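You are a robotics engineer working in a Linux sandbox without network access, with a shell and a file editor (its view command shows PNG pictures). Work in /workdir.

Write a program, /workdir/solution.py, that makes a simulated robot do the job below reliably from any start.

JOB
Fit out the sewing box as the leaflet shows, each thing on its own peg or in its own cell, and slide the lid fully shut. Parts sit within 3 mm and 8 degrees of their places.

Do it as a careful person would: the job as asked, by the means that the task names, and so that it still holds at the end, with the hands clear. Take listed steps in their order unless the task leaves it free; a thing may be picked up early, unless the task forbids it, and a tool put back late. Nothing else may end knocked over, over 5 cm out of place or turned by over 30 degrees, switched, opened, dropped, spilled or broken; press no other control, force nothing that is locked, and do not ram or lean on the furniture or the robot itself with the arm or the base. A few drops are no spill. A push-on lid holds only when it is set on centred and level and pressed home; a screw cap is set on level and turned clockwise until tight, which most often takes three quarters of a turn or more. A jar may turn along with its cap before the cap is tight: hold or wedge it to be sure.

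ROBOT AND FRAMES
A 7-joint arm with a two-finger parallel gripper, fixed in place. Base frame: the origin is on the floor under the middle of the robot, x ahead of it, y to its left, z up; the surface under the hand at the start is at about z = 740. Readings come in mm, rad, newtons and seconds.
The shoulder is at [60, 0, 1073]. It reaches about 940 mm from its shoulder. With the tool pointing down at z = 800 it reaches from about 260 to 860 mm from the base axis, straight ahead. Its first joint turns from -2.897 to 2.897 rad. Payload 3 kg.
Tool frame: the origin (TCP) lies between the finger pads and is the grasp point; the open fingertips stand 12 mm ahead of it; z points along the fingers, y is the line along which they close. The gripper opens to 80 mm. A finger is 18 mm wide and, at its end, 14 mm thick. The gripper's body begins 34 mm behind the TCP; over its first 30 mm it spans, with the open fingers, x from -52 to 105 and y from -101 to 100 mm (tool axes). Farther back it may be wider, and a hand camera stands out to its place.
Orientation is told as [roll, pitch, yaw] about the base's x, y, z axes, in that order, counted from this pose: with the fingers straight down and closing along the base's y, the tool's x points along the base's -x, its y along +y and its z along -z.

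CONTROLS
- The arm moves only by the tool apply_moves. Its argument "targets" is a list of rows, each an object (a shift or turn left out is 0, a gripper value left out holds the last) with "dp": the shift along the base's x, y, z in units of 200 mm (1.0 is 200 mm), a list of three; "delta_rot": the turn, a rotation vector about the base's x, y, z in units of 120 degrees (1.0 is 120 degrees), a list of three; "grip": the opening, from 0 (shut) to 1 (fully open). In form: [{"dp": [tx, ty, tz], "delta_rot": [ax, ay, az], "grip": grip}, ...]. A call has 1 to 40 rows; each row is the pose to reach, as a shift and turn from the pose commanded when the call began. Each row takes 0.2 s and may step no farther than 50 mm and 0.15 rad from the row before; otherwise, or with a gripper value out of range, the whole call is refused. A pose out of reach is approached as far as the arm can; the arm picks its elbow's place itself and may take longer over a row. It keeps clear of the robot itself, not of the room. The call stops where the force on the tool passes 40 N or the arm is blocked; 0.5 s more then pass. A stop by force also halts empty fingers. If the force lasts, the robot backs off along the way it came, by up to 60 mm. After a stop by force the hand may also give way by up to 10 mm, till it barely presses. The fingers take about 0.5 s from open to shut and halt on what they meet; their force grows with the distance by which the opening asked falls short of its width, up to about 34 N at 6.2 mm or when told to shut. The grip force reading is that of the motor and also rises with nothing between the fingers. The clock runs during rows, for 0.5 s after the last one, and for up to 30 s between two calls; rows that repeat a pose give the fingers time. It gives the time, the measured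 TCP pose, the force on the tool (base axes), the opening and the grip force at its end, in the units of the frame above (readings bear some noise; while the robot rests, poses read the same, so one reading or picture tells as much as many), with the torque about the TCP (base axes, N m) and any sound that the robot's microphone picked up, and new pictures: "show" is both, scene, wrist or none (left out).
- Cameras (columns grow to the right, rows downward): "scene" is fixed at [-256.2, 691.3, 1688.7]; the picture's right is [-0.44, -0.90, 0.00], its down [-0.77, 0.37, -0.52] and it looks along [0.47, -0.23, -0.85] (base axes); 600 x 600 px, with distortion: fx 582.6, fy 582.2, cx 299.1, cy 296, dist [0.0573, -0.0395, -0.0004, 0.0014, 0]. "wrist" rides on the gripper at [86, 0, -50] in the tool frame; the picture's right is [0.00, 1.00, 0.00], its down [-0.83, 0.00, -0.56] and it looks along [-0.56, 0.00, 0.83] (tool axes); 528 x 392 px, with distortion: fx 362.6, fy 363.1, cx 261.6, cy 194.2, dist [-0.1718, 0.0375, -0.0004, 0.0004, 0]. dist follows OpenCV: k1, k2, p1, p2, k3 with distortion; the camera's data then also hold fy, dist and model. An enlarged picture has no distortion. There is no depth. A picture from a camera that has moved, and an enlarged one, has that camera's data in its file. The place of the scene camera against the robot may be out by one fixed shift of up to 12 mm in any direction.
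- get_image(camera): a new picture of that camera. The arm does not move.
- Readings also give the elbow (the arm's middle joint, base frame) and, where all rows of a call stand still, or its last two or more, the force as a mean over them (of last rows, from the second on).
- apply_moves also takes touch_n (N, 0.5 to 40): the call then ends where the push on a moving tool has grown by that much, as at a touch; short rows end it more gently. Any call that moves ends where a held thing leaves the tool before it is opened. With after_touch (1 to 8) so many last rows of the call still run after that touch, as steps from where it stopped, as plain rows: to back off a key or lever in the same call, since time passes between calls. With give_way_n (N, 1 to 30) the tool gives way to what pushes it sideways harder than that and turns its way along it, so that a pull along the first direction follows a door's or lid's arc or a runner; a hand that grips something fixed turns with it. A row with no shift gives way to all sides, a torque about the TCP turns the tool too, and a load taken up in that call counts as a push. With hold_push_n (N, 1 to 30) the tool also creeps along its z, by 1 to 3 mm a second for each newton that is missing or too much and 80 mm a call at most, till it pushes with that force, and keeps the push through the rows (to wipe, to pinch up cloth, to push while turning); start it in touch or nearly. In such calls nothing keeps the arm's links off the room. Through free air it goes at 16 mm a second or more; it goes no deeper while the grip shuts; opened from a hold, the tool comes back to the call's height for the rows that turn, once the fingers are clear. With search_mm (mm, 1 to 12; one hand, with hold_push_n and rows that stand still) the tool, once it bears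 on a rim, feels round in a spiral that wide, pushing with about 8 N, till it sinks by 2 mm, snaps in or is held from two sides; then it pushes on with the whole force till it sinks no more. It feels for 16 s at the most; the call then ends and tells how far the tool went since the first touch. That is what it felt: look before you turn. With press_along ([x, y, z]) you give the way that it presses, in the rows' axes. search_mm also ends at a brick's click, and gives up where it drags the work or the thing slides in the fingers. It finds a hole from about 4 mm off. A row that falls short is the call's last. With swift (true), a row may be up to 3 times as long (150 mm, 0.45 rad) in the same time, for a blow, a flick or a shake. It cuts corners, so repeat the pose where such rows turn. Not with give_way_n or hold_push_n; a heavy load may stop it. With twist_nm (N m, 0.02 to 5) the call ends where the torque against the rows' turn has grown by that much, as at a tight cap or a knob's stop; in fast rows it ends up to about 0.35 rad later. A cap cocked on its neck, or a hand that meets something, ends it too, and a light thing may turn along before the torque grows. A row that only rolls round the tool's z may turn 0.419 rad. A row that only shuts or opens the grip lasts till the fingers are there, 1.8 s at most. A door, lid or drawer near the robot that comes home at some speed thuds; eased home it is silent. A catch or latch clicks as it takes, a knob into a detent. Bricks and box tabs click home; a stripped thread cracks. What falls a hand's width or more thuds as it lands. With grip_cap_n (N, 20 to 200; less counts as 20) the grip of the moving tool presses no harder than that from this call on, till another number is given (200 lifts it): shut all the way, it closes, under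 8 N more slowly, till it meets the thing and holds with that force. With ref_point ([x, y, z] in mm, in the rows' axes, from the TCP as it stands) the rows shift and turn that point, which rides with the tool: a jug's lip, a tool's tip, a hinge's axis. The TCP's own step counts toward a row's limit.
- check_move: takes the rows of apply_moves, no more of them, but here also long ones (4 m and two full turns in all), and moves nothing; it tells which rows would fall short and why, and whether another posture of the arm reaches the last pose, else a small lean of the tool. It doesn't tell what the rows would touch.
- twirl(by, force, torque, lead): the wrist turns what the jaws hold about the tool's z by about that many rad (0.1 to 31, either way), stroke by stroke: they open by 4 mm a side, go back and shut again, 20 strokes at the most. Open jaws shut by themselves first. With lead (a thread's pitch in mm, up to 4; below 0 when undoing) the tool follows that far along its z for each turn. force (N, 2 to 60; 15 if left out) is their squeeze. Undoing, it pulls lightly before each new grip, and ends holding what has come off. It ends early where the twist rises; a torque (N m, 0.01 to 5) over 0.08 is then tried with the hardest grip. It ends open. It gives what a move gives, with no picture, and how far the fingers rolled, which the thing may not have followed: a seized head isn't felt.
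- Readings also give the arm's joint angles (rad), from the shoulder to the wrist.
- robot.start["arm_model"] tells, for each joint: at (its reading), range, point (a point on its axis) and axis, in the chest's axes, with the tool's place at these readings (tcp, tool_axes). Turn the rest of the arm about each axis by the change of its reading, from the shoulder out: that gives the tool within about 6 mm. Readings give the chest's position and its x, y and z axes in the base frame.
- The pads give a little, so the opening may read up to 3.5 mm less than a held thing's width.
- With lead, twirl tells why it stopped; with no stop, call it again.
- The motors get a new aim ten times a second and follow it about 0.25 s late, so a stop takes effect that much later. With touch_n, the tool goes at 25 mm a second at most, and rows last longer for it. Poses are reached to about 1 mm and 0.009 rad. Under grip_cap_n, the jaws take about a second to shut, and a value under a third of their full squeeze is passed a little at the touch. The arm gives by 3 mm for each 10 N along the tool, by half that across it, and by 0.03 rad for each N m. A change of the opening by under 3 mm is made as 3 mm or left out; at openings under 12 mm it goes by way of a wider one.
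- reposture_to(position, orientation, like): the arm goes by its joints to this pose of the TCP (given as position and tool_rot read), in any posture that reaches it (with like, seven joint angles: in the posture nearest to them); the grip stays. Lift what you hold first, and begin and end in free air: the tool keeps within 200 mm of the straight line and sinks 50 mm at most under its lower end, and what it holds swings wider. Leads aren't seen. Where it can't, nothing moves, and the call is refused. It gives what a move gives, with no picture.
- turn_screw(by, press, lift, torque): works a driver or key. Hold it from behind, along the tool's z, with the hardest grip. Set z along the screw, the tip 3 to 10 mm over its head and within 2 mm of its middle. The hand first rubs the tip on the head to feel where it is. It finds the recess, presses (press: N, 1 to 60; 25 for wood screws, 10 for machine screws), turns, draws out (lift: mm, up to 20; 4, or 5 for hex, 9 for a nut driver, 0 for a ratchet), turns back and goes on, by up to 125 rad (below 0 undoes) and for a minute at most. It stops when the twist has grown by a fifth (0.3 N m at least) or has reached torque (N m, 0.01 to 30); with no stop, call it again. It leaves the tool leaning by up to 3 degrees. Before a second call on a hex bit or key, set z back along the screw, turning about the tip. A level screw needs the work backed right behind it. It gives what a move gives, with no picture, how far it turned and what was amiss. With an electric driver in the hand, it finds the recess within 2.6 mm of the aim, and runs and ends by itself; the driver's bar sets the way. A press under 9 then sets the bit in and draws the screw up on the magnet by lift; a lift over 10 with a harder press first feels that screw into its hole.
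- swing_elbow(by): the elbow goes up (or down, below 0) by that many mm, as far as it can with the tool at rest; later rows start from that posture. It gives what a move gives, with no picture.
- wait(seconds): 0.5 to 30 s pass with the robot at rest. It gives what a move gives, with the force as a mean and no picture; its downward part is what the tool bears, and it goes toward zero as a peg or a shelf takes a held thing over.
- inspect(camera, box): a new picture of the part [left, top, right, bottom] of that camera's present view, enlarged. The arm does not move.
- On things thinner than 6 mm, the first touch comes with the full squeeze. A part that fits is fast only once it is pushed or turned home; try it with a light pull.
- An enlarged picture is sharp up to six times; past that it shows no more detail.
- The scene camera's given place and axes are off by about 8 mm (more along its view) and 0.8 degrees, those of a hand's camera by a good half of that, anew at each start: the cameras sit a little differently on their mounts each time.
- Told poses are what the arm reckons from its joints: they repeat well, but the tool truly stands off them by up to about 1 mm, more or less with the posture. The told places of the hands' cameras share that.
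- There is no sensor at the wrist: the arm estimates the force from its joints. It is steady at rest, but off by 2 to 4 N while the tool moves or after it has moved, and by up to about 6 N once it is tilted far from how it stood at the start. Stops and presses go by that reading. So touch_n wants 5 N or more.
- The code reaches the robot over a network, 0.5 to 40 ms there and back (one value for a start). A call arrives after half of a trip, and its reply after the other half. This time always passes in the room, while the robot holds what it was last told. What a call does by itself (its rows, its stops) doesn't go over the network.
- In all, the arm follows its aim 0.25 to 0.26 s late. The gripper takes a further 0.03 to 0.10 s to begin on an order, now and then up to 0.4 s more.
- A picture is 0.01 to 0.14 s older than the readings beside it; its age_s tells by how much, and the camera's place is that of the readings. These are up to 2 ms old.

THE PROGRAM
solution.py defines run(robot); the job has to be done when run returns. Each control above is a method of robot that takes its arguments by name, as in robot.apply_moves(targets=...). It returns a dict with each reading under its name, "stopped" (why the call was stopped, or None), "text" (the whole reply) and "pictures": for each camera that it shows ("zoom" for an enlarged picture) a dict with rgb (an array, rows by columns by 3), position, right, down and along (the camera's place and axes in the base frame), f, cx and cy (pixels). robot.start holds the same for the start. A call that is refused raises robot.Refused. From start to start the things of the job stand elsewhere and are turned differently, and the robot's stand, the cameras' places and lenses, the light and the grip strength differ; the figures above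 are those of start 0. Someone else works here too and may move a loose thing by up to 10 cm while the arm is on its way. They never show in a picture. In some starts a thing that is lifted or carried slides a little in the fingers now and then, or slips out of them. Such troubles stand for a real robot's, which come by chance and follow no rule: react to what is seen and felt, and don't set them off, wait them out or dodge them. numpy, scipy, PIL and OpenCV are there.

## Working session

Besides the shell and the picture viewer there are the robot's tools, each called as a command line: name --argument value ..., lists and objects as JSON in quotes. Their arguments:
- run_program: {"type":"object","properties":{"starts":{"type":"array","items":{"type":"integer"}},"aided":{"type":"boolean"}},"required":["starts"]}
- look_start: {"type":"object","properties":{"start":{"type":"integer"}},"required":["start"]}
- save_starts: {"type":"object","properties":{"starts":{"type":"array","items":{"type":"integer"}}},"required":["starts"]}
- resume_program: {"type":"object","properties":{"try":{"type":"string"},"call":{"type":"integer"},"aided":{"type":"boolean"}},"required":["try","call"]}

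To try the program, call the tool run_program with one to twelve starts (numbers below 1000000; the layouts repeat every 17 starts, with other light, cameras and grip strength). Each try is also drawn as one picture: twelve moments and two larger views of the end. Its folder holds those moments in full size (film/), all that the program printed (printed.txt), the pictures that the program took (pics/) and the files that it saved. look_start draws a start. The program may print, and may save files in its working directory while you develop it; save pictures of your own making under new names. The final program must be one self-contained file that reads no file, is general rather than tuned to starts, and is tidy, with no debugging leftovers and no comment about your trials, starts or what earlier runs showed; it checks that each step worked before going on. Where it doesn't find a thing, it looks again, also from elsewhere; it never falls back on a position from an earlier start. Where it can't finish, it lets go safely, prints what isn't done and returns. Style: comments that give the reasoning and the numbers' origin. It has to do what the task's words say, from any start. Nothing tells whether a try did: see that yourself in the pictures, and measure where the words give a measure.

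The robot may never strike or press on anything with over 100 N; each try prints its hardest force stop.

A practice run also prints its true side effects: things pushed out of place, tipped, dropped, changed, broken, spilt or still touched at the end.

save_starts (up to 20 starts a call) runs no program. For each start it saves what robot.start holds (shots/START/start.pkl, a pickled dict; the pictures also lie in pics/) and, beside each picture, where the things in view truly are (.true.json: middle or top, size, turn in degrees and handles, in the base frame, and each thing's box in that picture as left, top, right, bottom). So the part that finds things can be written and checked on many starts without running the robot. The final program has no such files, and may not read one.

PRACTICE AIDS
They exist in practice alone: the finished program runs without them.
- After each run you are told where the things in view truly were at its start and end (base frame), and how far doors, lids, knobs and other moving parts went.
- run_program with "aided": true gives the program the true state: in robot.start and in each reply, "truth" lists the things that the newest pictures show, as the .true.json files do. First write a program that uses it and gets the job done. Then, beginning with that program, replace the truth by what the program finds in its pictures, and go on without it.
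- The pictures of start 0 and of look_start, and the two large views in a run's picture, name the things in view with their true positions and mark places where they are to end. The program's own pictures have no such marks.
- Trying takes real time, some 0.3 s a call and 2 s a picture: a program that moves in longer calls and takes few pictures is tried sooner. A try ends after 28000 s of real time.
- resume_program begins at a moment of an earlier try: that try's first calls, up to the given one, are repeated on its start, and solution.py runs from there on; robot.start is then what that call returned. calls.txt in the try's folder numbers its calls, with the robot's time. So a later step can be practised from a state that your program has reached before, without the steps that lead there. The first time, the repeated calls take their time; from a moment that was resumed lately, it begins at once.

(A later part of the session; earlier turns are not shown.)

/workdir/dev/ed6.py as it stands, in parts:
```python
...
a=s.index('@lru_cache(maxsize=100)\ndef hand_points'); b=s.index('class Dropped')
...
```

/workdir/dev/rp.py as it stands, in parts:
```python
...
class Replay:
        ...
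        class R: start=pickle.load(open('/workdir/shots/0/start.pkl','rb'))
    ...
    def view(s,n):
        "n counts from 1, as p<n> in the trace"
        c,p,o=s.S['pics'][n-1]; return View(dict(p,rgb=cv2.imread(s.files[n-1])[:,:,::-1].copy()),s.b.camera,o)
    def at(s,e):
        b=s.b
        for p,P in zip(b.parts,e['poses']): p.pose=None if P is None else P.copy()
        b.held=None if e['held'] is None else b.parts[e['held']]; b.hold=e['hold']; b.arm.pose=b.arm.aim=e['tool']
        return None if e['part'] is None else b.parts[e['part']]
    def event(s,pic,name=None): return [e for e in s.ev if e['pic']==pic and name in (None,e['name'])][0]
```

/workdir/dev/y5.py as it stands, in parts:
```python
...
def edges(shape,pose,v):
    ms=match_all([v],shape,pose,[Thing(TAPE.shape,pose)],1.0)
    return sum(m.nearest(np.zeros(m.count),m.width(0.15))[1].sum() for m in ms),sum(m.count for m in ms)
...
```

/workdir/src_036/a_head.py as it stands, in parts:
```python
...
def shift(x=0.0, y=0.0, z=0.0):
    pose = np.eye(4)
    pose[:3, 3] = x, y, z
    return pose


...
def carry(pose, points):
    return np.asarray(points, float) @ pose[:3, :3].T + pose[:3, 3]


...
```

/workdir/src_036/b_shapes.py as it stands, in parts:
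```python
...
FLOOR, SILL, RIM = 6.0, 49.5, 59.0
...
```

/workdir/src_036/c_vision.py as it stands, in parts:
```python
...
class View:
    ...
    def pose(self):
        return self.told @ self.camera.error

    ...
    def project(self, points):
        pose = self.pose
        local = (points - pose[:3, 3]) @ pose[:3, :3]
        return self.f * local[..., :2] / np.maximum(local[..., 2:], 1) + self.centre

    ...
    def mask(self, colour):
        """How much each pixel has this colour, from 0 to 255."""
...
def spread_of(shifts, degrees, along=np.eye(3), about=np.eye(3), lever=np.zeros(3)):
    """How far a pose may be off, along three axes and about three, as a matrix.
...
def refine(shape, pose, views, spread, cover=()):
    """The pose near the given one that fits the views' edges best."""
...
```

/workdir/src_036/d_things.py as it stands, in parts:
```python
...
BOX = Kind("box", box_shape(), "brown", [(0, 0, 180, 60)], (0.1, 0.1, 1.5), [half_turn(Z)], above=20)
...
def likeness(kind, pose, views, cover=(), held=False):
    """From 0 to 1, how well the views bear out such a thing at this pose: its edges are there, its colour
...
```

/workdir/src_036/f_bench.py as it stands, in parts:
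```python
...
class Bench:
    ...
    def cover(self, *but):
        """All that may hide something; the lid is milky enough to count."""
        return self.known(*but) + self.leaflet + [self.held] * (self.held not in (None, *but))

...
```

```bash
cd /workdir && grep -n "def core" -B2 -A14 src/b_shapes.py; grep -n "RIM\b.*=\|SILL.*=\|MOUTH_X.*=\|GROOVE_LENGTH.*=" src/b_shapes.py; cd dev && cat > t84c.py <<'E'
from rp import *
import sys
np.set_printoptions(suppress=True,precision=2,linewidth=200)
core0=BOX.core.copy()
t=np.linspace(-105,105,15); 
rim=np.array([(x,s*71.5,RIM-0.5) for x in t for s in (-1,1)]+[(-114,y,RIM-0.5) for y in np.linspace(-60,60,7)])
for d in sorted(glob.glob('/workdir/runs/03[1568]_*/trace.pkl')):
    name=d.split('/')[-2]; R=Replay(name); b=R.b
    evs=[e for e in R.ev if e['name']=='locate' and e['part']==1 and e['poses'][1] is not None]
    seats=[e for e in R.ev if e['name']=='seat'][::7]
    line=[]
    for e in evs[1:]+seats:
        R.at(e); box0=b.box.pose.copy()
        if name=='038_start84' and e['pic']==163: 
            box0=[x for x in R.ev if x['pic']==161][-1]['poses'][0]
        n=e['pic']
        if R.S['pics'][n-1][0]!='wrist' or R.S['pics'][n-2][0]!='wrist': continue
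        views=[R.view(n-1),R.view(n)]; cover=b.cover(b.box)
        poses=[refine(BOX.shape, box0 @ shift(*s), views, spread_of((3,3,0.4),(0.02,0.02,1)), cover) for s in ((0,0),(0,7),(0,-7),(7,0),(-7,0))]
        out=[]
        for core in (core0,rim):
            BOX.core=core
            sc=[likeness(BOX,p,views,cover) for p in poses]
            riv=[s for s,p in zip(sc,poses) if norm((p-poses[0])[:3,3])>3]
            out.append(f"{sc[0]:.2f}/{max(riv+[0]):.2f}")
        line.append(('L' if e['name']=='locate' else 's')+'>'.join(out))
    print(name,' '.join(line),flush=True)
E
OMP_NUM_THREADS=1 timeout 550 python3 t84c.py
```

```text
86-
87-    @cached_property
88:    def core(self):
89-        """Points well inside, which show the thing's colour from every side."""
90-        sizes = self.solids[:, 3:6] - self.solids[:, :3]
91-        picks = RANDOM.choice(len(sizes), 400, p=sizes.prod(1) / sizes.prod(1).sum())
92-        room = np.maximum(sizes[picks] / 2 - 1.5, 0)
93-        room[:, :2] *= np.where(self.solids[picks, 6:] > 0, 0.7, 1)
94-        return self.solids[picks, :3] + sizes[picks] / 2 + room * RANDOM.uniform(-1, 1, (400, 3))
95-
96-    @cached_property
97-    def skin(self):
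98-        """About 60 points spread over its surface, for testing the room round it."""
99-        bricks = [grid(*np.linspace(s[:3], s[3:6], 3).T) for s in self.solids if not s[6]]
100-        points = np.vstack([self.edges[:, :3], *bricks])
101-        picks = [points[0]]
102-        while len(picks) < 60:
180:FLOOR, SILL, RIM = 6.0, 49.5, 59.0
184:KNOB_X, LID_HALF, MOUTH_X, GROOVE_LENGTH = 48.0, 115.5, 118.0, 232.0
031_start65 L0.33/0.00>0.63/0.00 L0.45/0.23>0.58/0.19 L0.51/0.27>0.65/0.15 s0.64/0.00>0.64/0.00 s0.73/0.00>0.73/0.00 s0.73/0.40>0.73/0.34 s0.63/0.36>0.63/0.36 s0.63/0.35>0.63/0.35
031_start66 L0.37/0.09>0.72/0.14 L0.53/0.29>0.67/0.19 s0.71/0.00>0.71/0.00 s0.62/0.00>0.62/0.00 s0.65/0.42>0.65/0.43 s0.61/0.41>0.61/0.41 s0.61/0.41>0.61/0.41
031_start67 L0.42/0.35>0.75/0.62 L0.71/0.48>0.81/0.33 s0.70/0.37>0.70/0.37 s0.69/0.00>0.69/0.00 s0.55/0.39>0.58/0.39 s0.64/0.41>0.64/0.41 s0.64/0.40>0.64/0.40
031_start68 L0.46/0.43>0.62/0.58 L0.65/0.39>0.76/0.35 s0.71/0.00>0.71/0.00 s0.72/0.00>0.72/0.00 s0.72/0.39>0.72/0.35 s0.67/0.41>0.67/0.41 s0.66/0.31>0.66/0.22
031_start69 L0.46/0.38>0.63/0.53 L0.61/0.00>0.70/0.00 s0.66/0.00>0.66/0.00 s0.79/0.00>0.79/0.00 s0.61/0.38>0.61/0.36 s0.66/0.29>0.66/0.23 s0.66/0.30>0.66/0.23
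031_start70 L0.32/0.03>0.68/0.07 L0.57/0.30>0.71/0.40 s0.65/0.37>0.65/0.37 s0.73/0.00>0.73/0.00 s0.58/0.41>0.58/0.38 s0.67/0.29>0.67/0.24 s0.68/0.41>0.68/0.41
031_start71 L0.38/0.45>0.73/0.12 L0.60/0.34>0.72/0.15 s0.63/0.37>0.63/0.37 s0.73/0.00>0.73/0.00 s0.69/0.00>0.69/0.00 s0.69/0.40>0.69/0.40 s0.70/0.42>0.70/0.42
031_start72 L0.44/0.10>0.85/0.14 L0.58/0.33>0.72/0.21 s0.70/0.00>0.70/0.00 s0.82/0.00>0.82/0.00 s0.69/0.50>0.70/0.39 s0.71/0.33>0.71/0.24 s0.72/0.33>0.72/0.24
031_start73 L0.47/0.45>0.55/0.53 L0.62/0.37>0.67/0.26 s0.67/0.38>0.67/0.38 s0.67/0.00>0.67/0.00 s0.71/0.00>0.71/0.00 s0.60/0.41>0.60/0.45 s0.60/0.41>0.60/0.45
031_start74 L0.50/0.00>0.73/0.00 L0.58/0.36>0.72/0.23 s0.67/0.37>0.67/0.37 s0.76/0.00>0.76/0.00 s0.71/0.37>0.71/0.33 s0.66/0.39>0.66/0.39 s0.66/0.30>0.66/0.24
031_start75 L0.25/0.21>0.49/0.40 L0.52/0.26>0.78/0.25 s0.69/0.40>0.69/0.40 s0.72/0.00>0.72/0.00 s0.80/0.00>0.80/0.00 s0.68/0.40>0.69/0.42 s0.68/0.32>0.69/0.41
031_start76 L0.64/0.17>0.65/0.12 L0.74/0.29>0.74/0.16 s0.65/0.00>0.65/0.00 s0.70/0.00>0.70/0.00 s0.67/0.36>0.67/0.31 s0.68/0.37>0.68/0.37 s0.68/0.37>0.68/0.37
035_start18 s0.64/0.00>0.64/0.00
035_start23 s0.68/0.00>0.68/0.00
035_start24 s0.72/0.00>0.72/0.00
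035_start29 s0.66/0.00>0.66/0.00
035_start37 s0.64/0.40>0.64/0.40
035_start46 s0.65/0.00>0.65/0.00
036_start48 L0.59/0.27>0.65/0.31 L0.36/0.00>0.64/0.00 L0.58/0.00>0.70/0.00 s0.70/0.00>0.70/0.00 s0.82/0.00>0.82/0.00 s0.73/0.00>0.73/0.00 s0.75/0.48>0.75/0.48 s0.75/0.48>0.75/0.48
036_start51 L0.49/0.21>0.61/0.17 L0.55/0.30>0.63/0.26 s0.63/0.37>0.63/0.37 s0.71/0.00>0.71/0.00 s0.59/0.39>0.59/0.35 s0.69/0.40>0.69/0.40 s0.69/0.40>0.69/0.40
036_start53 L0.38/0.08>0.61/0.17 L0.70/0.00>0.76/0.00 s0.67/0.00>0.67/0.00 s0.72/0.00>0.72/0.00 s0.59/0.38>0.62/0.40 s0.64/0.38>0.64/0.38 s0.64/0.38>0.64/0.38
036_start55 L0.75/0.00>0.75/0.00 L0.71/0.00>0.71/0.00 s0.64/0.00>0.64/0.00 s0.71/0.00>0.71/0.00 s0.64/0.00>0.64/0.00 s0.58/0.37>0.58/0.37 s0.58/0.37>0.58/0.37
036_start58 L0.30/0.07>0.60/0.22 L0.44/0.42>0.70/0.32 s0.71/0.00>0.71/0.00 s0.73/0.00>0.73/0.00 s0.74/0.00>0.74/0.00 s0.69/0.39>0.69/0.44 s0.69/0.39>0.69/0.44
036_start63 L0.32/0.00>0.73/0.00 L0.48/0.28>0.70/0.14 s0.64/0.00>0.64/0.00 s0.75/0.00>0.75/0.00 s0.70/0.38>0.70/0.34 s0.66/0.41>0.66/0.41 s0.66/0.41>0.66/0.41
038_start80 L0.32/0.00>0.74/0.00 L0.56/0.34>0.70/0.22 s0.64/0.00>0.64/0.00 s0.72/0.00>0.72/0.00 s0.64/0.00>0.64/0.00 s0.67/0.44>0.67/0.44 s0.67/0.44>0.67/0.44
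038_start84 L0.31/0.39>0.70/0.58 L0.49/0.55>0.76/0.22 L0.60/0.47>0.60/0.00 L0.53/0.34>0.67/0.12 s0.74/0.38>0.74/0.38 s0.50/0.32>0.50/0.33 s0.51/0.31>0.51/0.36 s0.68/0.40>0.68/0.38 s0.68/0.40>0.68/0.38
```

```bash
cd /workdir && grep -n "get_image" runs/037_start80/calls.txt | awk '{printf "%s@%s ", $1, $2}' | sed 's/[0-9]*://g'; echo; ls runs/037_start80/pics/*.png | wc -l; grep -n "thimble" runs/038_start80/trace.txt | cut -c1-200; sed -n '/locate thimble/,/seat thimble/p' runs/038_start80/trace.txt | cut -c1-220 | head -40
```

```text
2@3.0 4@5.4 6@7.8 8@9.7 10@11.7 12@14.2 14@16.6 16@18.9 18@23.0 20@25.5 22@28.3 24@31.3 26@34.0 28@36.6 31@63.0 33@65.9 36@77.0 42@89.4 49@102.2 51@105.2 54@114.8 56@120.4 59@128.0 66@141.3 73@154.2 75@157.8 78@170.2 80@174.8 82@177.3 88@186.8 95@204.8 97@208.3 100@222.4 102@225.8 105@234.7 111@244.7 117@255.6 119@259.6 122@264.1 124@267.5 126@270.5 132@279.9 138@288.9 140@292.3 143@296.8 145@300.1 147@304.9 153@314.5 159@324.4 161@328.4 164@334.1 166@339.3 168@346.1 174@355.9 180@365.6 182@368.6 185@373.4 187@376.3 189@383.3 195@393.7 199@400.6 201@403.6 207@414.0 209@417.0 211@419.6 213@423.0 215@432.6 217@436.6 219@440.4 221@445.0 224@452.3 226@464.1 228@469.7 230@485.1 232@488.4 234@494.7 236@498.7 239@532.4 241@536.4 243@544.5 250@557.7 256@567.9 258@572.5 261@596.4 263@599.7 265@613.9 271@624.0 277@635.2 279@638.2 282@643.6 284@646.9 286@654.0 292@664.6 298@674.5 300@677.9 303@682.5 305@685.9 307@694.9 313@704.5 319@721.3 321@724.9 324@730.1 326@733.5 328@743.0 334@753.4 340@765.4 342@769.0 345@774.2 347@778.2 349@780.1 351@788.8 357@799.7 363@809.0 365@812.9 368@818.4 370@822.4 372@828.6 378@839.5 384@848.5 386@852.4 388@855.4 390@859.3 393@866.2 396@895.8 398@900.4 
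127
45:[371s p58] locate thimble fit0.33 find0.41 [398.5  80.5   5. ] tilt 19 yaw -1 | est-true [ 0.4 -0.9  2.9] tilt 180 yaw 111.0
57:[430s p67] seat thimble  s0.08 NOT err 0.0 mm 0.0 deg [ 0.  0. -0.] | est-true [ -8.1 -14.5   0.4] tilt 176 yaw -7.0
58:[469s p74] locate thimble fit0.15 find0.28,0.24,0.16 find0.28,0.23,0.21 find0.27,0.16 fit0.23 find0.20,0.10,0.09 [80.2 58.3 32.3] tilt 176 yaw 135 | est-true [ 0.2 -1.   0.1] tilt 176 yaw -7.0
62:[498s p77] seat thimble  s0.33 NOT err 15.8 mm 176.1 deg [-3.8 15.3 -0.1] | est-true [ 0.1 -0.9  0.4] tilt 176 yaw -7.0
63:[504s p79] locate thimble fit0.25 find0.27,0.10,0.10 [80.2 58.3 32.4] tilt 176 yaw 135 | est-true [ 0.  -1.1  0.1] tilt 176 yaw -7.0
69:[548s p83] locate thimble fit0.26 find0.40 [ 240.9 -149.2   11.4] tilt 180 yaw 90 | est-true [-0.4 -1.5  0.2] tilt 180 yaw -47.0
74:[577s p87] locate thimble fit0.48 find0.48 [ 242.2 -148.1    8.6] tilt 95 yaw -39 | est-true [ 0.3 -1.5 -0.6] tilt 94 yaw 41.0
79:[606s p91] locate thimble fit0.63 [ 241.6 -146.1   10.5] tilt 0 yaw 0 | est-true [ 0.3 -0.7 -0.8] tilt 0 yaw 93.0
84:[631s p95] seat thimble fit0.38 find0.17,0.15,0.12 s0.35 HOME err 0.7 mm 0.1 deg [-0.  -0.3 -0.6] | est-true [-0.2 -0.6 -0.2] tilt 0 yaw 63.0
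[371s p58] locate thimble fit0.33 find0.41 [398.5  80.5   5. ] tilt 19 yaw -1 | est-true [ 0.4 -0.9  2.9] tilt 180 yaw 111.0
[371s p58]   plan final=True cost 13.2 grip 1.4 w 16.5 rooms [9.4 1.1] (tilt 26 spin -47 r 815) (tilt 7 spin -42 r 701)
[382s p59]   grasp True opening 16.8
[387s p60]   hold 0.19 moved [ 1.2  1.8 -2.7] turned [ -0.3 -29.9  -0. ] w 16.8 | est-true [ 1.7  1.1 -1.5] tilt 161 yaw 138.0
[390s p61]   hold 0.34 moved [-0.   0.2  0.3] turned [-0.1 -0.3 -0. ] w 16.8 | est-true [ 1.4  1.2 -2.3] tilt 131 yaw 137.0
[397s p62]   hold 0.31 moved [ 0.1 -0.1 -0.4] turned [-0.1 -0.3 -0. ] w 16.8 | est-true [-1.4 -3.6 -2.4] tilt 131 yaw -43.0
[397s p62]   track box False 0.24 [495.4 494.5 748.1] -44.9
[405s p64] locate box fit0.67 [ 0.   0.  29.5] tilt 0 yaw -45 | est-true [ 0.5 -2.  -0.8] tilt 0 yaw -45.0
[409s p65]   hold 0.31 moved [-0.1  0.1 -0.2] turned [-0.1 -0.  -0. ] w 16.8 | est-true [-1.8 -3.4 -2.4] tilt 130 yaw -43.0
[409s p65]   track box False 0.25 [495.5 494.  747.7] -45.0
[417s p65]   let go off home [ 0.1  0.7 11.2] force [-2.5, -1.9, 4.7] q [ 14 -31   9]
[430s p67]   track box True 0.72 [496.1 494.6 748. ] -45.1
[430s p67] seat thimble  s0.08 NOT err 0.0 mm 0.0 deg [ 0.  0. -0.] | est-true [ -8.1 -14.5   0.4] tilt 176 yaw -7.0
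[469s p74] locate thimble fit0.15 find0.28,0.24,0.16 find0.28,0.23,0.21 find0.27,0.16 fit0.23 find0.20,0.10,0.09 [80.2 58.3 32.3] tilt 176 yaw 135 | est-true [ 0.2 -1.   0.1] tilt 176 yaw -7.0
[469s p74]   plan final=True cost inf grip 4.9 w 16.5 rooms [0. 0.] (tilt 139 spin 45 r 718) (tilt 45 spin 49 r 703)
[469s p74]   search roam 0 cost 7.3 w 17.4 least 7.0 way [0. 0. 0.] (tilt 9 spin -44 r 712)
[494s p75]   grasp False opening 23.1
[498s p77] seat thimble  s0.33 NOT err 15.8 mm 176.1 deg [-3.8 15.3 -0.1] | est-true [ 0.1 -0.9  0.4] tilt 176 yaw -7.0
[504s p79] locate thimble fit0.25 find0.27,0.10,0.10 [80.2 58.3 32.4] tilt 176 yaw 135 | est-true [ 0.  -1.1  0.1] tilt 176 yaw -7.0
[504s p79]   plan final=True cost inf grip 4.9 w 16.5 rooms [0. 0.] (tilt 139 spin 34 r 719) (tilt 45 spin 49 r 703)
[504s p79]   search roam 0 cost 7.0 w 17.4 least 7.0 way [0. 0. 0.] (tilt 9 spin -42 r 714)
[532s p80]   grasp True opening 16.8
[536s p81]   hold 0.39 moved [ 0.2  1.4 -0.3] turned [-6.9 -0.6 -0.5] w 16.8 | est-true [ 0.4 -0.7 -0.5] tilt 175 yaw -47.0
[541s p81]   let go off home [ 155.3 -190.7  -17.3] force [-0.4, -0.6, 1.2] q [-29  21  31]
[548s p83] locate thimble fit0.26 find0.40 [ 240.9 -149.2   11.4] tilt 180 yaw 90 | est-true [-0.4 -1.5  0.2] tilt 180 yaw -47.0
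[548s p83]   plan final=False cost 8.5 grip 1.4 w 16.5 rooms [7.  5.4] (tilt 45 spin -24 r 554) (tilt 30 spin 67 r 550)
[559s p84]   grasp True opening 17.1
[565s p85]   hold 0.49 moved [ 0.1 -0.2  0.4] turned [-0.   0.1 -0. ] w 17.1 | est-true [-0.8 -1.8  0.4] tilt 107 yaw 41.0
[569s p85]   let go off home [ 156.2 -191.   -22.6] force [-0.8, -2.6, 3.2] q [ 7 30 50]
[577s p87] locate thimble fit0.48 find0.48 [ 242.2 -148.1    8.6] tilt 95 yaw -39 | est-true [ 0.3 -1.5 -0.6] tilt 94 yaw 41.0
[577s p87]   plan final=False cost 19.6 grip 5.8 w 16.5 rooms [1.9 4.7] (tilt 27 spin -117 r 545) (tilt 53 spin -68 r 554)
[588s p88]   grasp True opening 15.6
[594s p89]   hold 0.67 moved [-0.8  0.2 -0.1] turned [-0.  1.  0.] w 15.0 | est-true [-0.  -1.3 -0.8] tilt 14 yaw 93.0
[597s p89]   let go off home [ 156.1 -190.9  -19.1] force [0.6, -1.9, 4.4] q [-21  29 102]
[606s p91] locate thimble fit0.63 [ 241.6 -146.1   10.5] tilt 0 yaw 0 | est-true [ 0.3 -0.7 -0.8] tilt 0 yaw 93.0
[606s p91]   plan final=True cost 11.8 grip 1.4 w 16.5 rooms [9.6 1.1] (tilt 0 spin 7 r 549) (tilt 0 spin -42 r 702)
[614s p92]   grasp True opening 15.3
[619s p93]   hold 0.46 moved [-0.2  0.1  0.4] turned [-0.   0.4 -0. ] w 15.3 | est-true [-0.2 -0.7 -0.6] tilt 0 yaw 63.0
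[624s p93]   let go off home [-0.2  0.   9.1] force [-2.0, -0.5, 1.4] q [-18  20  45]
[631s p95] seat thimble fit0.38 find0.17,0.15,0.12 s0.35 HOME err 0.7 mm 0.1 deg [-0.  -0.3 -0.6] | est-true [-0.2 -0.6 -0.2] tilt 0 yaw 63.0
```

```bash
cd /workdir && grep -n "^THIMBLE" -A8 src/d_things.py; grep -n "def thimble_shape" -A10 src/b_shapes.py; sed -n '/^def propose/,$p' src/d_things.py; cd dev && cat > t80.py <<'E'
from rp import *
R=Replay('038_start80'); b=R.b
e=R.event(58,'locate'); part=R.at(e)
ims=[]
for n in (57,58,59):
    v=R.view(n); im=v.rgb.copy(); c=v.project(part.middle).astype(int)
    crop=cv2.resize(im[c[1]-50:c[1]+50,c[0]-50:c[0]+50],None,fx=4,fy=4,interpolation=cv2.INTER_CUBIC)
    m=cv2.resize(v.mask('brass')[c[1]-50:c[1]+50,c[0]-50:c[0]+50].astype(np.uint8),None,fx=4,fy=4)
    m=cv2.cvtColor(m,cv2.COLOR_GRAY2RGB)
    for u,w in (v.project(carry(part.pose,part.shape.edges[:,:3]))-(c-50))*4+1.5: cv2.circle(m,(int(u),int(w)),1,(255,0,0),-1)
    ims.append(np.vstack([crop,m]))
cv2.imwrite('/workdir/v/a.png',np.hstack(ims)[:,:,::-1])
E
OMP_NUM_THREADS=1 timeout 300 python3 t80.py
```

```text
172:THIMBLE = Kind("thimble", thimble_shape(), "brass", [UPRIGHT, LEANING, (86, 0, 360, 24), (180, 0, 0, 1)], 7,
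173-               [half_turn(X, 10.4)], SPINS, grips=barrel_grips(16.5, 1, 17, TILTS + list(range(135, 226, 15)))
174-               + waist_grips(16.5, 10, (0, 4, 8), STEEP_TILTS + [105]))
175-# The pads keep 30 degrees away from the tape's tab, which is at its x.
176-TAPE = Kind("tape measure", tape_shape(), "yellow", [UPRIGHT, LEANING, (90, 0, 180, 12)],
177-            grips=barrel_grips(50, 3, 15, (-45, -30, -15, -7, 0, 7, 15, 30, 45), np.r_[-60:61:10, 120:241:10]))
178-TAB = Shape(0.6).brick((24.8, 28), (-2.8, 2.8), (5.2, 12.8))
179-CUSHION = Kind("pincushion", cushion_shape(), "red", [UPRIGHT, LEANING, (90, 0, 360, 16)], above=17,
180-               alike=stances((0, 0, 360, 36)), grips=barrel_grips(49.6, 0, 13.7, TILTS))
269:def thimble_shape():
270-    thimble = Shape(1.2).lathe([(8.85, 0), (8.85, 3.2), (8.35, 3.2), (7.6, 16), (7, 19), (5, 20.8)],
271-                               smooth=(1, 2, 3, 4))
272-    return thimble.ring(7.3, 0, face=(0, -1), other=(0, -1))
273-
274-
275-def tape_shape():
276-    return Shape(2.0).lathe([(22, 0), (25, 3), (25, 15), (22, 18)]).ring(7, 18)
277-
278-
279-def cushion_shape():
def propose(kind, count, view, level, allowed, cover):
    """Rough poses, with scores, where one view shows something like this kind resting
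    at the given level in one of its first count stances; allowed(points) limits where."""
    mask, shape, probes = view.mask(kind.colour), kind.shape, kind.probes[:count]
    scale = view.scale(view.meet(view.centre[None], level)[0])
    size = 2 * round(4 * scale) + 1
    seeds = cv2.morphologyEx(mask, cv2.MORPH_OPEN, np.ones((3, 3)))
    seeds = (cv2.morphologyEx(seeds, cv2.MORPH_CLOSE, np.ones((size, size))) > 128) & view.valid
    stride = max(1, round(0.8 * shape.step * scale))
    pixels = np.argwhere(seeds[::stride, ::stride])[:, ::-1] * stride
    if not len(pixels):
        return []
    points = view.meet(pixels, level + shape.middle[2])
    keep = allowed(points)
    pixels = pixels[keep][view.sees(points[keep], cover)]

    def flat(offsets):
        return np.rint(offsets).astype(int) @ [1, mask.shape[1]]

    # Within a small tile of the picture, a moved thing is just a moved outline.
    tiles, found = (pixels // (64 * max(1, scale))) @ [1, 100], []
    for tile in np.unique(tiles):
        spots = pixels[tiles == tile]
        origin = spots.mean(0)
        anchors = view.meet(np.tile(origin, (count, 1)), level + probes[:, 0, 2:])
        moves = anchors - probes[:, 0]
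        offsets = flat(view.project(probes[:, 1:] + moves[:, None]) - origin)
        filled = mask.take(flat(spots)[:, None] + offsets[:, None], mode="clip").mean(2) / 255
        for i in np.nonzero(filled.max(1) > 0.7)[0]:
            pose, good = shift(*moves[i]) @ kind.stances[i], filled[i] > 0.7
            sight = unit((view.eye - carry(pose, shape.middle)) @ pose[:3, :3])
            starts, ends = view.project(carry(pose, shape.sketch(tuple(np.rint(8 * sight)))))
            ways = unit(ends - starts) @ [1, 1j]
            grain = view.grain.take(flat(spots[good])[:, None] + flat(starts - origin), mode="clip")
            score = filled[i, good] * np.maximum(-(grain * ways.conj() ** 2).real, 0).mean(1)
            best = view.meet(spots[good][[score.argmax()]], anchors[i, 2])[0]
            found.append((score.max(), shift(*(best - anchors[i])) @ pose, view))
    return found


def best_variant(kind, pose, views, cover):
    """Of the pose, its twins and the nearest plain rest, the one that fits best, with its likeness."""
    def rate(pose):
        return odds_of(kind, pose, cover) * likeness(kind, pose, views, cover), pose

    shape, poses = kind.shape, [pose]
    if kind is LONG:
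        # Its long edges fit as well when it is slid along them.
        slid = [pose @ shift(x) @ ends for x in np.arange(-40, 40, 2) for ends in (np.eye(4), half_turn(Z))]
        best = max(slid, key=lambda p: likeness(kind, p, views[:2], cover))
        poses = [refine(shape, best, views, spread_of(1, (2, 0.5, 0.5), about=best[:3, :3]), cover)]
    # The block's pins hardly show against it: upright it would fit the better for being thought upside down.
    twins = () if kind is BLOCK and pose[2, 2] > 0 else kind.twins
    poses += [refine(shape, poses[0] @ twin, views, spread_of(0.8, 30 / shape.radius), cover) for twin in twins]
    score, pose = best_of(map(rate, poses))
    up = pose[2, :3]
    rest = min((np.sign(up[2] + 1e-9) * Z, unit([up[0], up[1], 0])), key=lambda axis: angle(axis, up))
    if angle(rest, up) < 20:
        lean = unit(np.cross(pose[:3, :3] @ rest, Z)) * np.radians(angle(rest, up))
        level = nudge(pose, np.r_[0, 0, 0, lean], carry(pose, shape.middle))
        level_score, level = rate(refine(shape, level, views, spread_of(1, (0.02, 0.02, 60 / shape.radius)), cover))
        if level_score > 0.93 * score:
            return max(score, level_score), level
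    return score, pose


def search(kind, views, levels, allowed, cover=(), wanted=1):
    """Poses of things of this kind in the views, as (likeness, pose), best first.
    The unusual stances are tried only if the usual ones leave a doubt."""
    shape, found = kind.shape, []
    for count in sorted({kind.usual, len(kind.stances)}):
        rough = [guess for view in views for level in levels
                 for guess in propose(kind, count, view, level, allowed, cover)]
        rough.sort(key=lambda guess: -guess[0])
        tried = []
        for score, pose, view in rough:
            if len(tried) == 4 * (len(levels) + wanted) or score < 0.4 * rough[0][0]:
                break
            middle = carry(pose, shape.middle)
            near = [other for other in tried if norm(carry(other, shape.middle) - middle) < 0.6 * shape.radius]
            sure = [other for like, other in found if like > SURE]
            if (len(near) >= 3 or any(norm(rotvec(other, pose)) < 0.05 for other in near)
                    or any(norm(carry(other, shape.middle) - middle) < 0.6 * shape.radius for other in sure)):
                continue
            tried.append(pose)
            seeing = [v for v in views if v.sees(carry(pose, kind.core), cover).mean() > 0.4]
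            seeing = sorted(seeing, key=lambda v: (v is not view, -v.scale(middle)))[:4]
            # One view leaves the distance open: the thing may stand a board's height lower.
            sight = unit(middle - view.eye)
            across = unit(np.cross(sight, view.pose[:3, 0]))
            axes = np.c_[across, np.cross(sight, across), sight]
            pose = refine(shape, pose, seeing, spread_of((1.5, 1.5, 6), kind.wobble, axes, pose[:3, :3]), cover)
            if (distance(cover, carry(pose, kind.core), 1) < 0).mean() < 0.3 \
                    and likeness(kind, pose, seeing, cover) > LIKELY / 2:
                found = distinct(kind, found + [best_variant(kind, pose, seeing, cover)])
            if sum(like > SURE for like, _ in found) >= wanted:
                return found
    return found


def distinct(kind, found):
    """The finds, best first, without those that overlap a better one."""
    kept = []
    for score, pose in sorted(found, key=lambda pair: -pair[0]):
        others = [Thing(kind.shape, other) for _, other in kept]
        if (distance(others, carry(pose, kind.core), 3) < 2).mean() < 0.2:
            kept.append((score, pose))
    return kept


def plan_points(views, colours, z, least_area):
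    """Points of the level z in big patches that most views show in these colours."""
    share = sum(view.from_above(np.maximum.reduce([view.mask(c) for c in colours]), z).astype(np.float32)
                for view in views)
    seen = sum(view.from_above(np.full_like(view.valid, 255, np.uint8), z).astype(np.float32) for view in views)
    patches = cv2.morphologyEx(np.uint8(share > 0.6 * seen + 1), cv2.MORPH_OPEN, np.ones((5, 5)))
    _, labels, stats, _ = cv2.connectedComponentsWithStats(patches)
    big = stats[:, cv2.CC_STAT_AREA] * PLAN_STEP ** 2 > least_area
    return np.argwhere(big[labels] & (labels > 0))[:, ::-1] * PLAN_STEP - PLAN_HALF


def find_board(views, top):
    """The blue board's pose, with y away from the robot; None if too little shows."""
    points = plan_points(views, ["deep blue"], top, 12000)
    if len(points) * PLAN_STEP ** 2 < 60000:
        return None
    middle, sides, degrees = cv2.minAreaRect(np.float32(points))
    pose = shift(*middle, top - BOARD_HEIGHT) @ turn(Z, degrees + 90 * (sides[0] < sides[1]))
    return pose @ turn(Z, 180 * (pose[:2, 1] @ middle < 0))


def find_clutter(views, board):
    """Coloured heaps far bigger than any part, as 20 mm posts 60 mm high."""
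    points = plan_points(views, ["pink", "yellow", "red", "green", "purple"], board[2, 3] + 30, 4000)
    clutter = Shape(1)
    for x, y in np.unique(points // 20, axis=0) * 20:
        clutter.solid((x, x + 20), (y, y + 20), (0, 60))
    return [Thing(clutter, shift(z=board[2, 3]))] if len(points) else []


def find_leaflet(views, board):
    """The leaflet behind the board, from points of its print that two views share.
    It leans back by 30 degrees and is 420 x 310 mm; all under it counts as solid."""
    sift, points = cv2.SIFT_create(contrastThreshold=0.01), [np.zeros((0, 3))]
    marks = [(view, *sift.detectAndCompute(view.rgb, np.uint8(view.valid))) for view in views]
    for (a, a_keys, a_codes), (b, b_keys, b_codes) in itertools.combinations(marks, 2):
        pairs = cv2.BFMatcher(crossCheck=True).match(a_codes, b_codes)
        u = unit(a.meet(np.array([a_keys[p.queryIdx].pt for p in pairs]), 0) - a.eye)
        v = unit(b.meet(np.array([b_keys[p.trainIdx].pt for p in pairs]), 0) - b.eye)
        normal = np.cross(u, v)
        reach = (np.cross(b.eye - a.eye, v) * normal).sum(1) / (normal ** 2).sum(1)
        points.append((a.eye + u * reach[:, None])[(abs(unit(normal) @ (b.eye - a.eye)) < 1.2) & (reach > 50)])
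    points = carry(inv(board), np.vstack(points))
    points = points[(points[:, 2] > 15) & (points[:, 1] > BOARD_HALF[1])]
    faces = [turn(Z, yaw) @ shift(y=foot) @ turn(X, -30)
             for yaw, foot in grid(np.arange(-25, 25, 0.5), np.arange(BOARD_HALF[1], 400, 2))]
    hits = [(abs(carry(inv(face), points)[:, 1]) < 2.5).sum() for face in faces]
    if max(hits) < 10:
        return []
    face = board @ faces[np.argmax(hits)]
    # Its pale ends hardly show, but the two dark sides of the box in its last panel do.
    sides = grid([73.5, 177.5], [0], np.arange(25, 76, 5))

    def darkness(x, view):
        points = carry(face @ shift(x), sides)
        left, on, right = (sample(view.tones[..., 1], view.project(points + off * face[:3, 0]))
                           for off in (-7, 0, 7))
        return (np.minimum(left, right) - on)[view.sees(points)].sum()

    x = max(np.arange(-250, 250, 1.5), key=lambda x: sum(darkness(x, view) for view in views))
    return [Thing(Shape(1).solid((-212, 212), (-2, 150), (0, 315)), face @ shift(x))]
```

View /workdir/v/a.png

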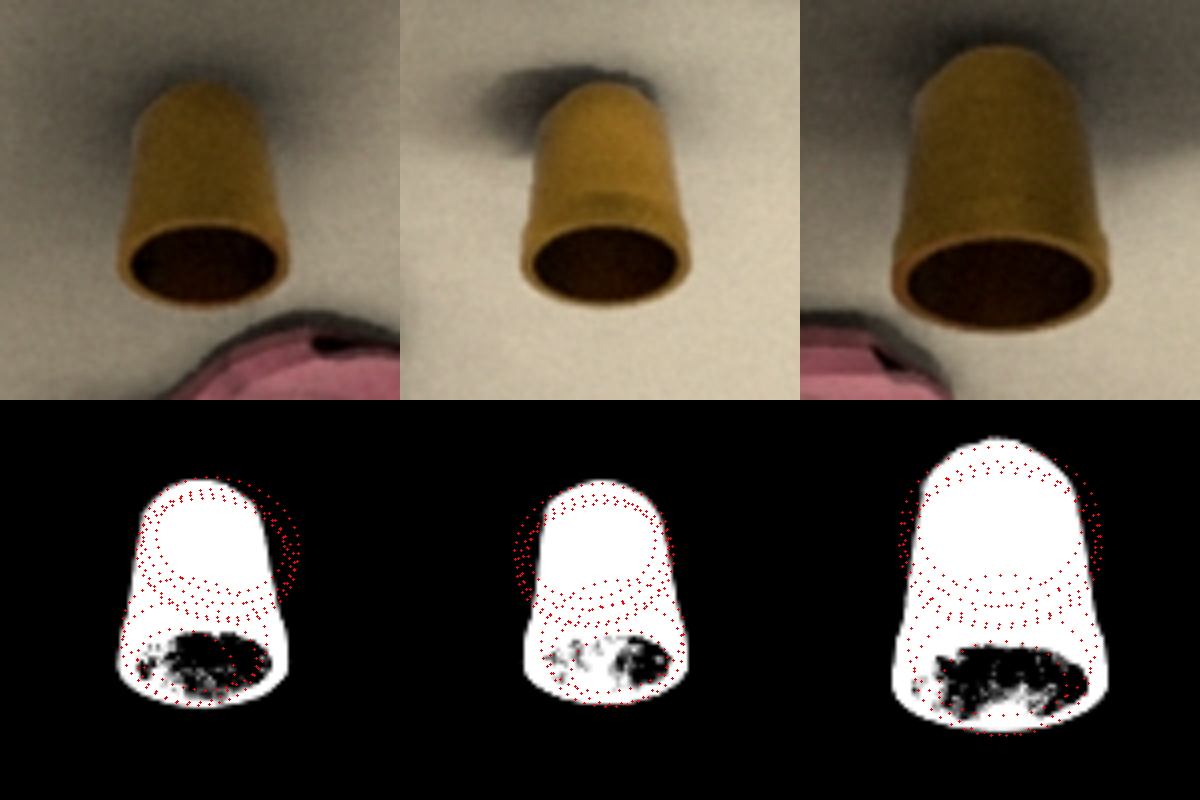

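```bash
cd /workdir && sed -n '1,95p' src/d_things.py | grep -v "^$" | head -5 >/dev/null; grep -n "^class Match" -A95 src/c_vision.py | cut -d- -f2-; grep -n "^class View" -A75 src/c_vision.py | cut -d- -f2-
```

```text
207:class Match:
    """A shape's outline in one view, with the picture's edges found near it."""

    def __init__(self, view, shape, pose, cover, reach):
        points, ways, outward = shape.outline(carry(inv(pose), view.eye))
        points, ways = carry(pose, points), ways @ pose[:3, :3].T
        pixels = view.project(points)
        tangents = view.project(points + 0.1 * ways) - pixels
        centre = carry(pose, shape.middle)
        self.view, self.scale = view, view.scale(centre)
        keep = view.sees(points, cover) & (norm(tangents, axis=1) > 0.025 * self.scale)
        self.count = keep.sum()
        if not self.count:
            return
        self.pixels, self.points = pixels[keep], points[keep]
        normals = unit(tangents[keep]) @ [[0, 1], [-1, 0]]
        side = (view.project(self.points + 0.1 * outward[keep] @ pose[:3, :3].T) - self.pixels) * normals
        self.normals = normals
        self.outward = normals * np.sign(side.sum(1).round(6))[:, None]
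        span = max(2.0, reach * self.scale)
        self.offsets, self.weights = view.edges_across(self.pixels, normals, span, 3 + int(span / 3))
        # How each sample moves along its normal (px) as the pose is nudged.
        axes = view.pose[:3, :3]
        local = (self.points - view.eye) @ axes
        pull = np.c_[normals, -(normals * local[:, :2]).sum(1) / local[:, 2]] * view.f / local[:, 2:]
        self.by_camera = -np.c_[pull, np.cross(local, pull)]
        pull = pull @ axes.T
        self.by_pose = np.c_[pull, np.cross(self.points - centre, pull)]

    def nearest(self, moved, width):
        """Each sample's likeliest edge after moving so far: its offset and weight."""
        weights = self.weights * np.exp(-0.5 * ((self.offsets - moved[:, None]) / width) ** 2)
        best = np.arange(self.count), weights.argmax(1)
        return self.offsets[best], weights[best]

    def support(self):
        """For each sample, from 0 to 1, how clear an edge lies right on it."""
        return self.nearest(np.zeros(self.count), self.width(0.3))[1]

    def width(self, mm):
        return np.hypot(0.6, mm * self.scale)


def match_all(views, shape, pose, cover, reach):
    matches = [Match(view, shape, pose, cover, reach) for view in views]
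    return [match for match in matches if match.count]


def best_step(matches, spread, reach):
    """The nudge that lays the outline best on the edges, by shrinking random search.

    Plain descent would catch on the wrong one of two parallel edges.
    """
    mean, root = np.zeros(6), np.eye(6)
    picks = [RANDOM.permutation(m.count)[:500 // len(matches)] for m in matches]
    for mm in reach * np.array([0.25, 0.18, 0.12, 0.08, 0.05, 0.04]):
        trials = mean + RANDOM.normal(size=(700, 6)) @ root.T
        score = -0.5 * (trials ** 2).sum(1)
        for m, pick in zip(matches, picks):
            pitch = m.width(mm) / 2
            bins = np.arange(-reach * m.scale - 4, reach * m.scale + 4, pitch)
            near = np.exp(-0.125 * ((m.offsets[pick, None] - bins[:, None]) / pitch) ** 2)
            table = (m.weights[pick, None] * near).max(2)
            moved = trials @ (m.by_pose[pick] @ spread).T
            index = np.clip(np.rint((moved - bins[0]) / pitch).astype(int), 0, len(bins) - 1)
            score += table[np.arange(len(pick)), index].sum(1)
        elite = trials[np.argsort(-score)[:30]]
        mean, root = elite[:10].mean(0), np.linalg.cholesky(1.5 * np.cov(elite.T) + 1e-4 * np.eye(6))
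    return spread @ mean


def spread_of(shifts, degrees, along=np.eye(3), about=np.eye(3), lever=np.zeros(3)):
    """How far a pose may be off, along three axes and about three, as a matrix.
    The lever runs from the point that the thing turns about to its middle."""
    spread = np.zeros((6, 6))
    spread[:3, :3], spread[3:, 3:] = along * shifts, about * np.radians(degrees)
    spread[:3, 3:] = np.cross(spread[3:, 3:].T, lever).T
    return spread


def refine(shape, pose, views, spread, cover=()):
    """The pose near the given one that fits the views' edges best."""
    reach = min(16.0, 2.2 * max(norm(spread[:3], 2), shape.radius * norm(spread[3:], 2)))
    total = np.zeros(6)
    while reach > 2.5:
        matches = match_all(views, shape, pose, cover, reach)
        if not matches:
            return pose
        step = best_step(matches, spread * (1 if not total.any() else 0.3), reach)
        pose, total = nudge(pose, step, carry(pose, shape.middle)), total + step
        reach *= 0.3
    for mm in (0.6, 0.3, 0.2):
        matches = match_all(views, shape, pose, cover, 3 * mm)
        # Neighbouring samples err together, so each counts as good to 1.5 px only.
        prior = inv(spread @ spread.T) * 1.5 ** 2
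        step = np.zeros(6)
74:class View:
    """One picture, free of distortion, with the pose that it was taken from."""

    def __init__(self, picture, camera, opening=None):
        self.camera = camera
        self.told = told_pose(picture)
        self.tool = self.told @ inv(MOUNT)
        self.fingers = None if opening is None else finger_shape(opening)
        self.f, self.centre = picture["f"], np.array([picture["cx"], picture["cy"]])
        self.rgb = picture["rgb"]
        height, width = self.rgb.shape[:2]
        rows, columns = np.indices((height, width))
        if "dist" in picture:
            columns, rows = lens_maps(self.f, picture["fy"], *self.centre, tuple(picture["dist"]),
                                      width, height)
            self.rgb = cv2.remap(self.rgb, columns, rows, cv2.INTER_CUBIC, borderMode=cv2.BORDER_REPLICATE)
            self.centre = self.centre + MARGIN
        self.valid = (columns > 2) & (columns < width - 3) & (rows > 2) & (rows < height - 3)
        self.valid[[0, -1]] = self.valid[:, [0, -1]] = False
        self.masks = {}

    @property
    def pose(self):
        return self.told @ self.camera.error

    @property
    def eye(self):
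        return self.pose[:3, 3]

    def project(self, points):
        pose = self.pose
        local = (points - pose[:3, 3]) @ pose[:3, :3]
        return self.f * local[..., :2] / np.maximum(local[..., 2:], 1) + self.centre

    def meet(self, pixels, z):
        """Where the lines of sight through these pixels reach height z."""
        rays = np.c_[(pixels - self.centre) / self.f, np.ones(len(pixels))] @ self.pose[:3, :3].T
        return self.eye + rays * (z - self.eye[2]) / np.minimum(rays[:, 2:], -1e-3)

    def scale(self, point):
        """Pixels per mm at a point."""
        return self.f / max((point - self.eye) @ self.pose[:3, 2], 20)

    def sees(self, points, cover=()):
        """Which points are in the picture and behind neither fingers nor cover."""
        seen = sample(self.valid, self.project(points))
        screens = [(thing.shape, thing.pose) for thing in cover]
        for shape, pose in screens + [(self.fingers, self.tool)] * bool(self.fingers):
            if not seen.any():
                break
            back = inv(pose)
            local, eye = carry(back, points[seen]), carry(back, self.eye)
            if shape is self.fingers or (norm(np.cross(unit(local - eye), shape.middle - eye), axis=1)
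                                         < shape.radius).any():
                seen[seen] = ~shape.hides(local, eye)
        return seen

    def from_above(self, image, z):
        """The image laid on the level z, as a plan of the robot's surroundings."""
        corners = np.float32([(0, 0), (400, 0), (400, 300), (0, 300)])
        onto = np.float32((self.meet(corners, z)[:, :2] + PLAN_HALF) / PLAN_STEP)
        size = (2 * PLAN_HALF // PLAN_STEP,) * 2
        return cv2.warpPerspective(image * self.valid, cv2.getPerspectiveTransform(corners, onto), size)

    @cached_property
    def tones(self):
        """The picture with the root taken, so that edges in shade count too."""
        return cv2.GaussianBlur(np.sqrt(self.rgb.astype(np.float32) + 4), (0, 0), 0.7)

    def mask(self, colour):
        """How much each pixel has this colour, from 0 to 255."""
        if colour not in self.masks:
            rgb = cv2.GaussianBlur(self.rgb, (0, 0), 0.8) * self.camera.gains.astype(np.float32)
            hue, saturation, _ = cv2.split(cv2.cvtColor(rgb, cv2.COLOR_RGB2HSV))
            if colour == "cream":
                # A bobbin is about 0.07 warmer than the table, wood 0.3 or more.
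```

```bash
cd /workdir && sed -n '1,178p' src/b_shapes.py
```

```text
# ------------------------------------------------------------------ shapes

class Shape:
    """A thing as bricks and turned bodies, with z = 0 at its foot and z up.

    Edges are kept as samples: point, direction, the normals of the two faces
    that meet there, and whether the edge shows when both faces do.
    """

    def __init__(self, step):
        self.step = step
        self.edges = np.zeros((0, 13))
        self.flanks = np.zeros((0, 5))      # x, y, radius, z, slope on turned bodies
        self.solids = np.zeros((0, 7))      # low corner, high corner, 1 if round

    def line(self, a, b, face, other, sharp=True):
        a, b = np.array(a, float), np.array(b, float)
        count = max(1, round(norm(b - a) / self.step))
        points = a + np.outer((np.arange(count) + 0.5) / count, b - a)
        rest = np.tile(np.r_[unit(b - a), face, other, sharp], (count, 1))
        self.edges = np.vstack([self.edges, np.c_[points, rest]])
        return self

    def ring(self, radius, z, at=(0, 0), face=(0, 1), other=(0, 1), sharp=True):
        """A circle; its faces' normals are given as (outward, upward)."""
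        count = max(10, round(2 * np.pi * radius / self.step))
        t = np.arange(count) * 2 * np.pi / count
        out = np.c_[np.cos(t), np.sin(t), 0 * t]
        samples = np.c_[radius * out + [*at, z], np.cross(Z, out), face[0] * out + face[1] * Z,
                        other[0] * out + other[1] * Z, np.full(count, sharp)]
        self.edges = np.vstack([self.edges, samples])
        return self

    def solid(self, xs, ys, zs, is_round=False):
        spans = np.sort([xs, ys, zs])
        self.solids = np.vstack([self.solids, np.r_[spans[:, 0], spans[:, 1], is_round]])
        return self

    def brick(self, xs, ys, zs):
        spans, axes = np.sort([xs, ys, zs]).astype(float), np.eye(3)
        for i, p, q in itertools.product(range(3), (0, 1), (0, 1)):
            j, k = (i + 1) % 3, (i + 2) % 3
            base = spans[j, p] * axes[j] + spans[k, q] * axes[k]
            self.line(base + spans[i, 0] * axes[i], base + spans[i, 1] * axes[i],
                      (2 * p - 1) * axes[j], (2 * q - 1) * axes[k])
        return self.solid(xs, ys, zs)

    def rib(self, place, foot, top):
        """One side of a groove for a divider; place(across, out, z) tells where it stands."""
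        origin = np.array(place(0, 0, 0))
        across, out = place(1, 0, 0) - origin, place(0, 1, 0) - origin
        section = [(2.85, foot), (6.75, foot), (6.75, top), (4.3, top), (2.85, top - 4)]
        faces = [-Z, across, Z, unit(1.45 * Z - 4 * across), -across]
        for i, (a, z) in enumerate(section):
            b, next_z = section[(i + 1) % 5]
            self.line(place(a, 5, z), place(b, 5, next_z), out, faces[i])
            self.line(place(a, 0, z), place(a, 5, z), faces[i - 1], faces[i], i < 4)
        for a, z in ((2.85, top - 4), (4.3, top)):
            self.solid(*np.c_[place(a, 0, foot), place(6.75, 5, z)])
        return self

    def lathe(self, profile, at=(0, 0), smooth=()):
        """A turned body from (radius, z) points, foot first; smooth ones are no creases."""
        faces = [(0, -1)]
        for (r0, z0), (r1, z1) in itertools.pairwise(profile):
            faces.append(unit([z1 - z0, r0 - r1]))
            if z1 > z0:
                count = max(1, round((z1 - z0) / self.step))
                self.flanks = np.vstack([self.flanks] + [
                    [*at, r0 + t * (r1 - r0), z0 + t * (z1 - z0), (r1 - r0) / (z1 - z0)]
                    for t in (np.arange(count) + 0.5) / count])
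                r = min(r0, r1)
                self.solid((at[0] - r, at[0] + r), (at[1] - r, at[1] + r), (z0, z1), True)
        faces.append((0, 1))
        for i, (radius, z) in enumerate(profile):
            self.ring(radius, z, at, faces[i], faces[i + 1], i not in smooth)
        return self

    @cached_property
    def middle(self):
        return (self.solids[:, :3].min(0) + self.solids[:, 3:6].max(0)) / 2

    @cached_property
    def radius(self):
        return norm(self.solids[:, 3:6].max(0) - self.middle)

    @cached_property
    def core(self):
        """Points well inside, which show the thing's colour from every side."""
        sizes = self.solids[:, 3:6] - self.solids[:, :3]
        picks = RANDOM.choice(len(sizes), 400, p=sizes.prod(1) / sizes.prod(1).sum())
        room = np.maximum(sizes[picks] / 2 - 1.5, 0)
        room[:, :2] *= np.where(self.solids[picks, 6:] > 0, 0.7, 1)
        return self.solids[picks, :3] + sizes[picks] / 2 + room * RANDOM.uniform(-1, 1, (400, 3))

    @cached_property
    def skin(self):
        """About 60 points spread over its surface, for testing the room round it."""
        bricks = [grid(*np.linspace(s[:3], s[3:6], 3).T) for s in self.solids if not s[6]]
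        points = np.vstack([self.edges[:, :3], *bricks])
        picks = [points[0]]
        while len(picks) < 60:
            picks.append(points[norm(points[:, None] - picks, axis=2).min(1).argmax()])
        return np.array(picks)

    def distance(self, points, most):
        """How far each point is from the shape (below 0 inside it), up to most."""
        gaps = np.full(len(points), float(most))
        low, high = self.solids[:, :3] - most, self.solids[:, 3:6] + most
        near = np.nonzero(((points > low.min(0)) & (points < high.max(0))).all(1))[0]
        if not len(near):
            return gaps
        x, y, z = points[near].T
        close = ((low < points[near].max(0)) & (high > points[near].min(0))).all(1)
        for x0, y0, z0, x1, y1, z1, is_round in self.solids[close]:
            a, b, c = np.maximum(x0 - x, x - x1), np.maximum(y0 - y, y - y1), np.maximum(z0 - z, z - z1)
            if is_round:
                a, b = np.hypot(x - (x0 + x1) / 2, y - (y0 + y1) / 2) - (x1 - x0) / 2, -np.inf
            outside = np.sqrt(sum(np.maximum(d, 0) ** 2 for d in (a, b, c)))
            gaps[near] = np.minimum(gaps[near], outside + np.minimum(np.maximum(np.maximum(a, b), c), 0))
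        return gaps

    @lru_cache(maxsize=3000)
    def sketch(self, direction):
        """A few samples of the outline from a rounded direction, for a quick search."""
        points, ways, _ = self.outline(self.middle + 300 * unit(direction))
        few = RANDOM.permutation(len(points))[:int(60 + self.radius)]
        return np.array([points[few], points[few] + 0.1 * ways[few]])

    def spans(self, points, ways, skin):
        """Where each line enters and leaves each solid, shrunk by skin."""
        low, high = self.solids[:, :3] + skin, self.solids[:, 3:6] - skin
        ways = np.where(abs(ways) < 1e-6, 1e-6, ways)
        enter, leave = -np.inf, np.inf
        for i in range(3):
            a = (low[:, i] - points[:, i, None]) / ways[:, i, None]
            b = (high[:, i] - points[:, i, None]) / ways[:, i, None]
            enter, leave = np.maximum(enter, np.minimum(a, b)), np.minimum(leave, np.maximum(a, b))
        turned = self.solids[:, 6] > 0
        if turned.any():
            off = points[:, None, :2] - (low + high)[turned, :2] / 2
            a = (ways[:, :2] ** 2).sum(1)[:, None]
            b = (off * ways[:, None, :2]).sum(2)
            c = (off ** 2).sum(2) - ((high - low)[turned, 0] / 2) ** 2
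            root = np.sqrt(np.maximum(b * b - a * c, 0))
            enter[:, turned] = np.maximum(enter[:, turned], (-b - root) / a)
            leave[:, turned] = np.minimum(leave[:, turned], (-b + root) / a)
        return enter, leave

    def hides(self, points, eye, skin=0.15):
        enter, leave = self.spans(points, unit(eye - points), skin)
        reach = norm(eye - points, axis=1)[:, None]
        return ((leave > enter + 1e-6) & (leave > 0.6) & (enter < reach)).any(1)

    def outline(self, eye):
        """The edges seen from eye: points, directions, and outward normals,
        which are zero except on the outer contour."""
        e = self.edges
        sight = eye - e[:, :3]
        front, other = (e[:, 6:9] * sight).sum(1) > 0, (e[:, 9:12] * sight).sum(1) > 0
        rows = np.c_[e[:, :6], (e[:, 6:9] + e[:, 9:12]) * (front != other)[:, None]]
        rows = [rows[(front != other) | (front & (e[:, 12] > 0))]]
        # A turned body's contour runs where its surface is edge-on to the eye.
        x, y, r, z, slope = self.flanks.T
        cosine = (r + slope * (eye[2] - z)) / (np.hypot(eye[0] - x, eye[1] - y) + 1e-9)
        for side in (-1, 1):
            t = np.arctan2(eye[1] - y, eye[0] - x) + side * np.arccos(np.clip(cosine, -1, 1))
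            c, s = np.cos(t), np.sin(t)
            along = unit(np.c_[slope * c, slope * s, np.ones_like(t)])
            rows.append(np.c_[x + r * c, y + r * s, z, along, c, s, -slope][abs(cosine) < 1])
        rows = np.vstack(rows)
        enter, leave = self.spans(rows[:, :3], unit(eye - rows[:, :3]), 0.15)
        crossed = leave > enter + 1e-6
        rows[crossed.any(1), 6:] = 0
        rows = rows[~(crossed & (leave > 0.6)).any(1)]
        return rows[:, :3], rows[:, 3:6], rows[:, 6:]
```

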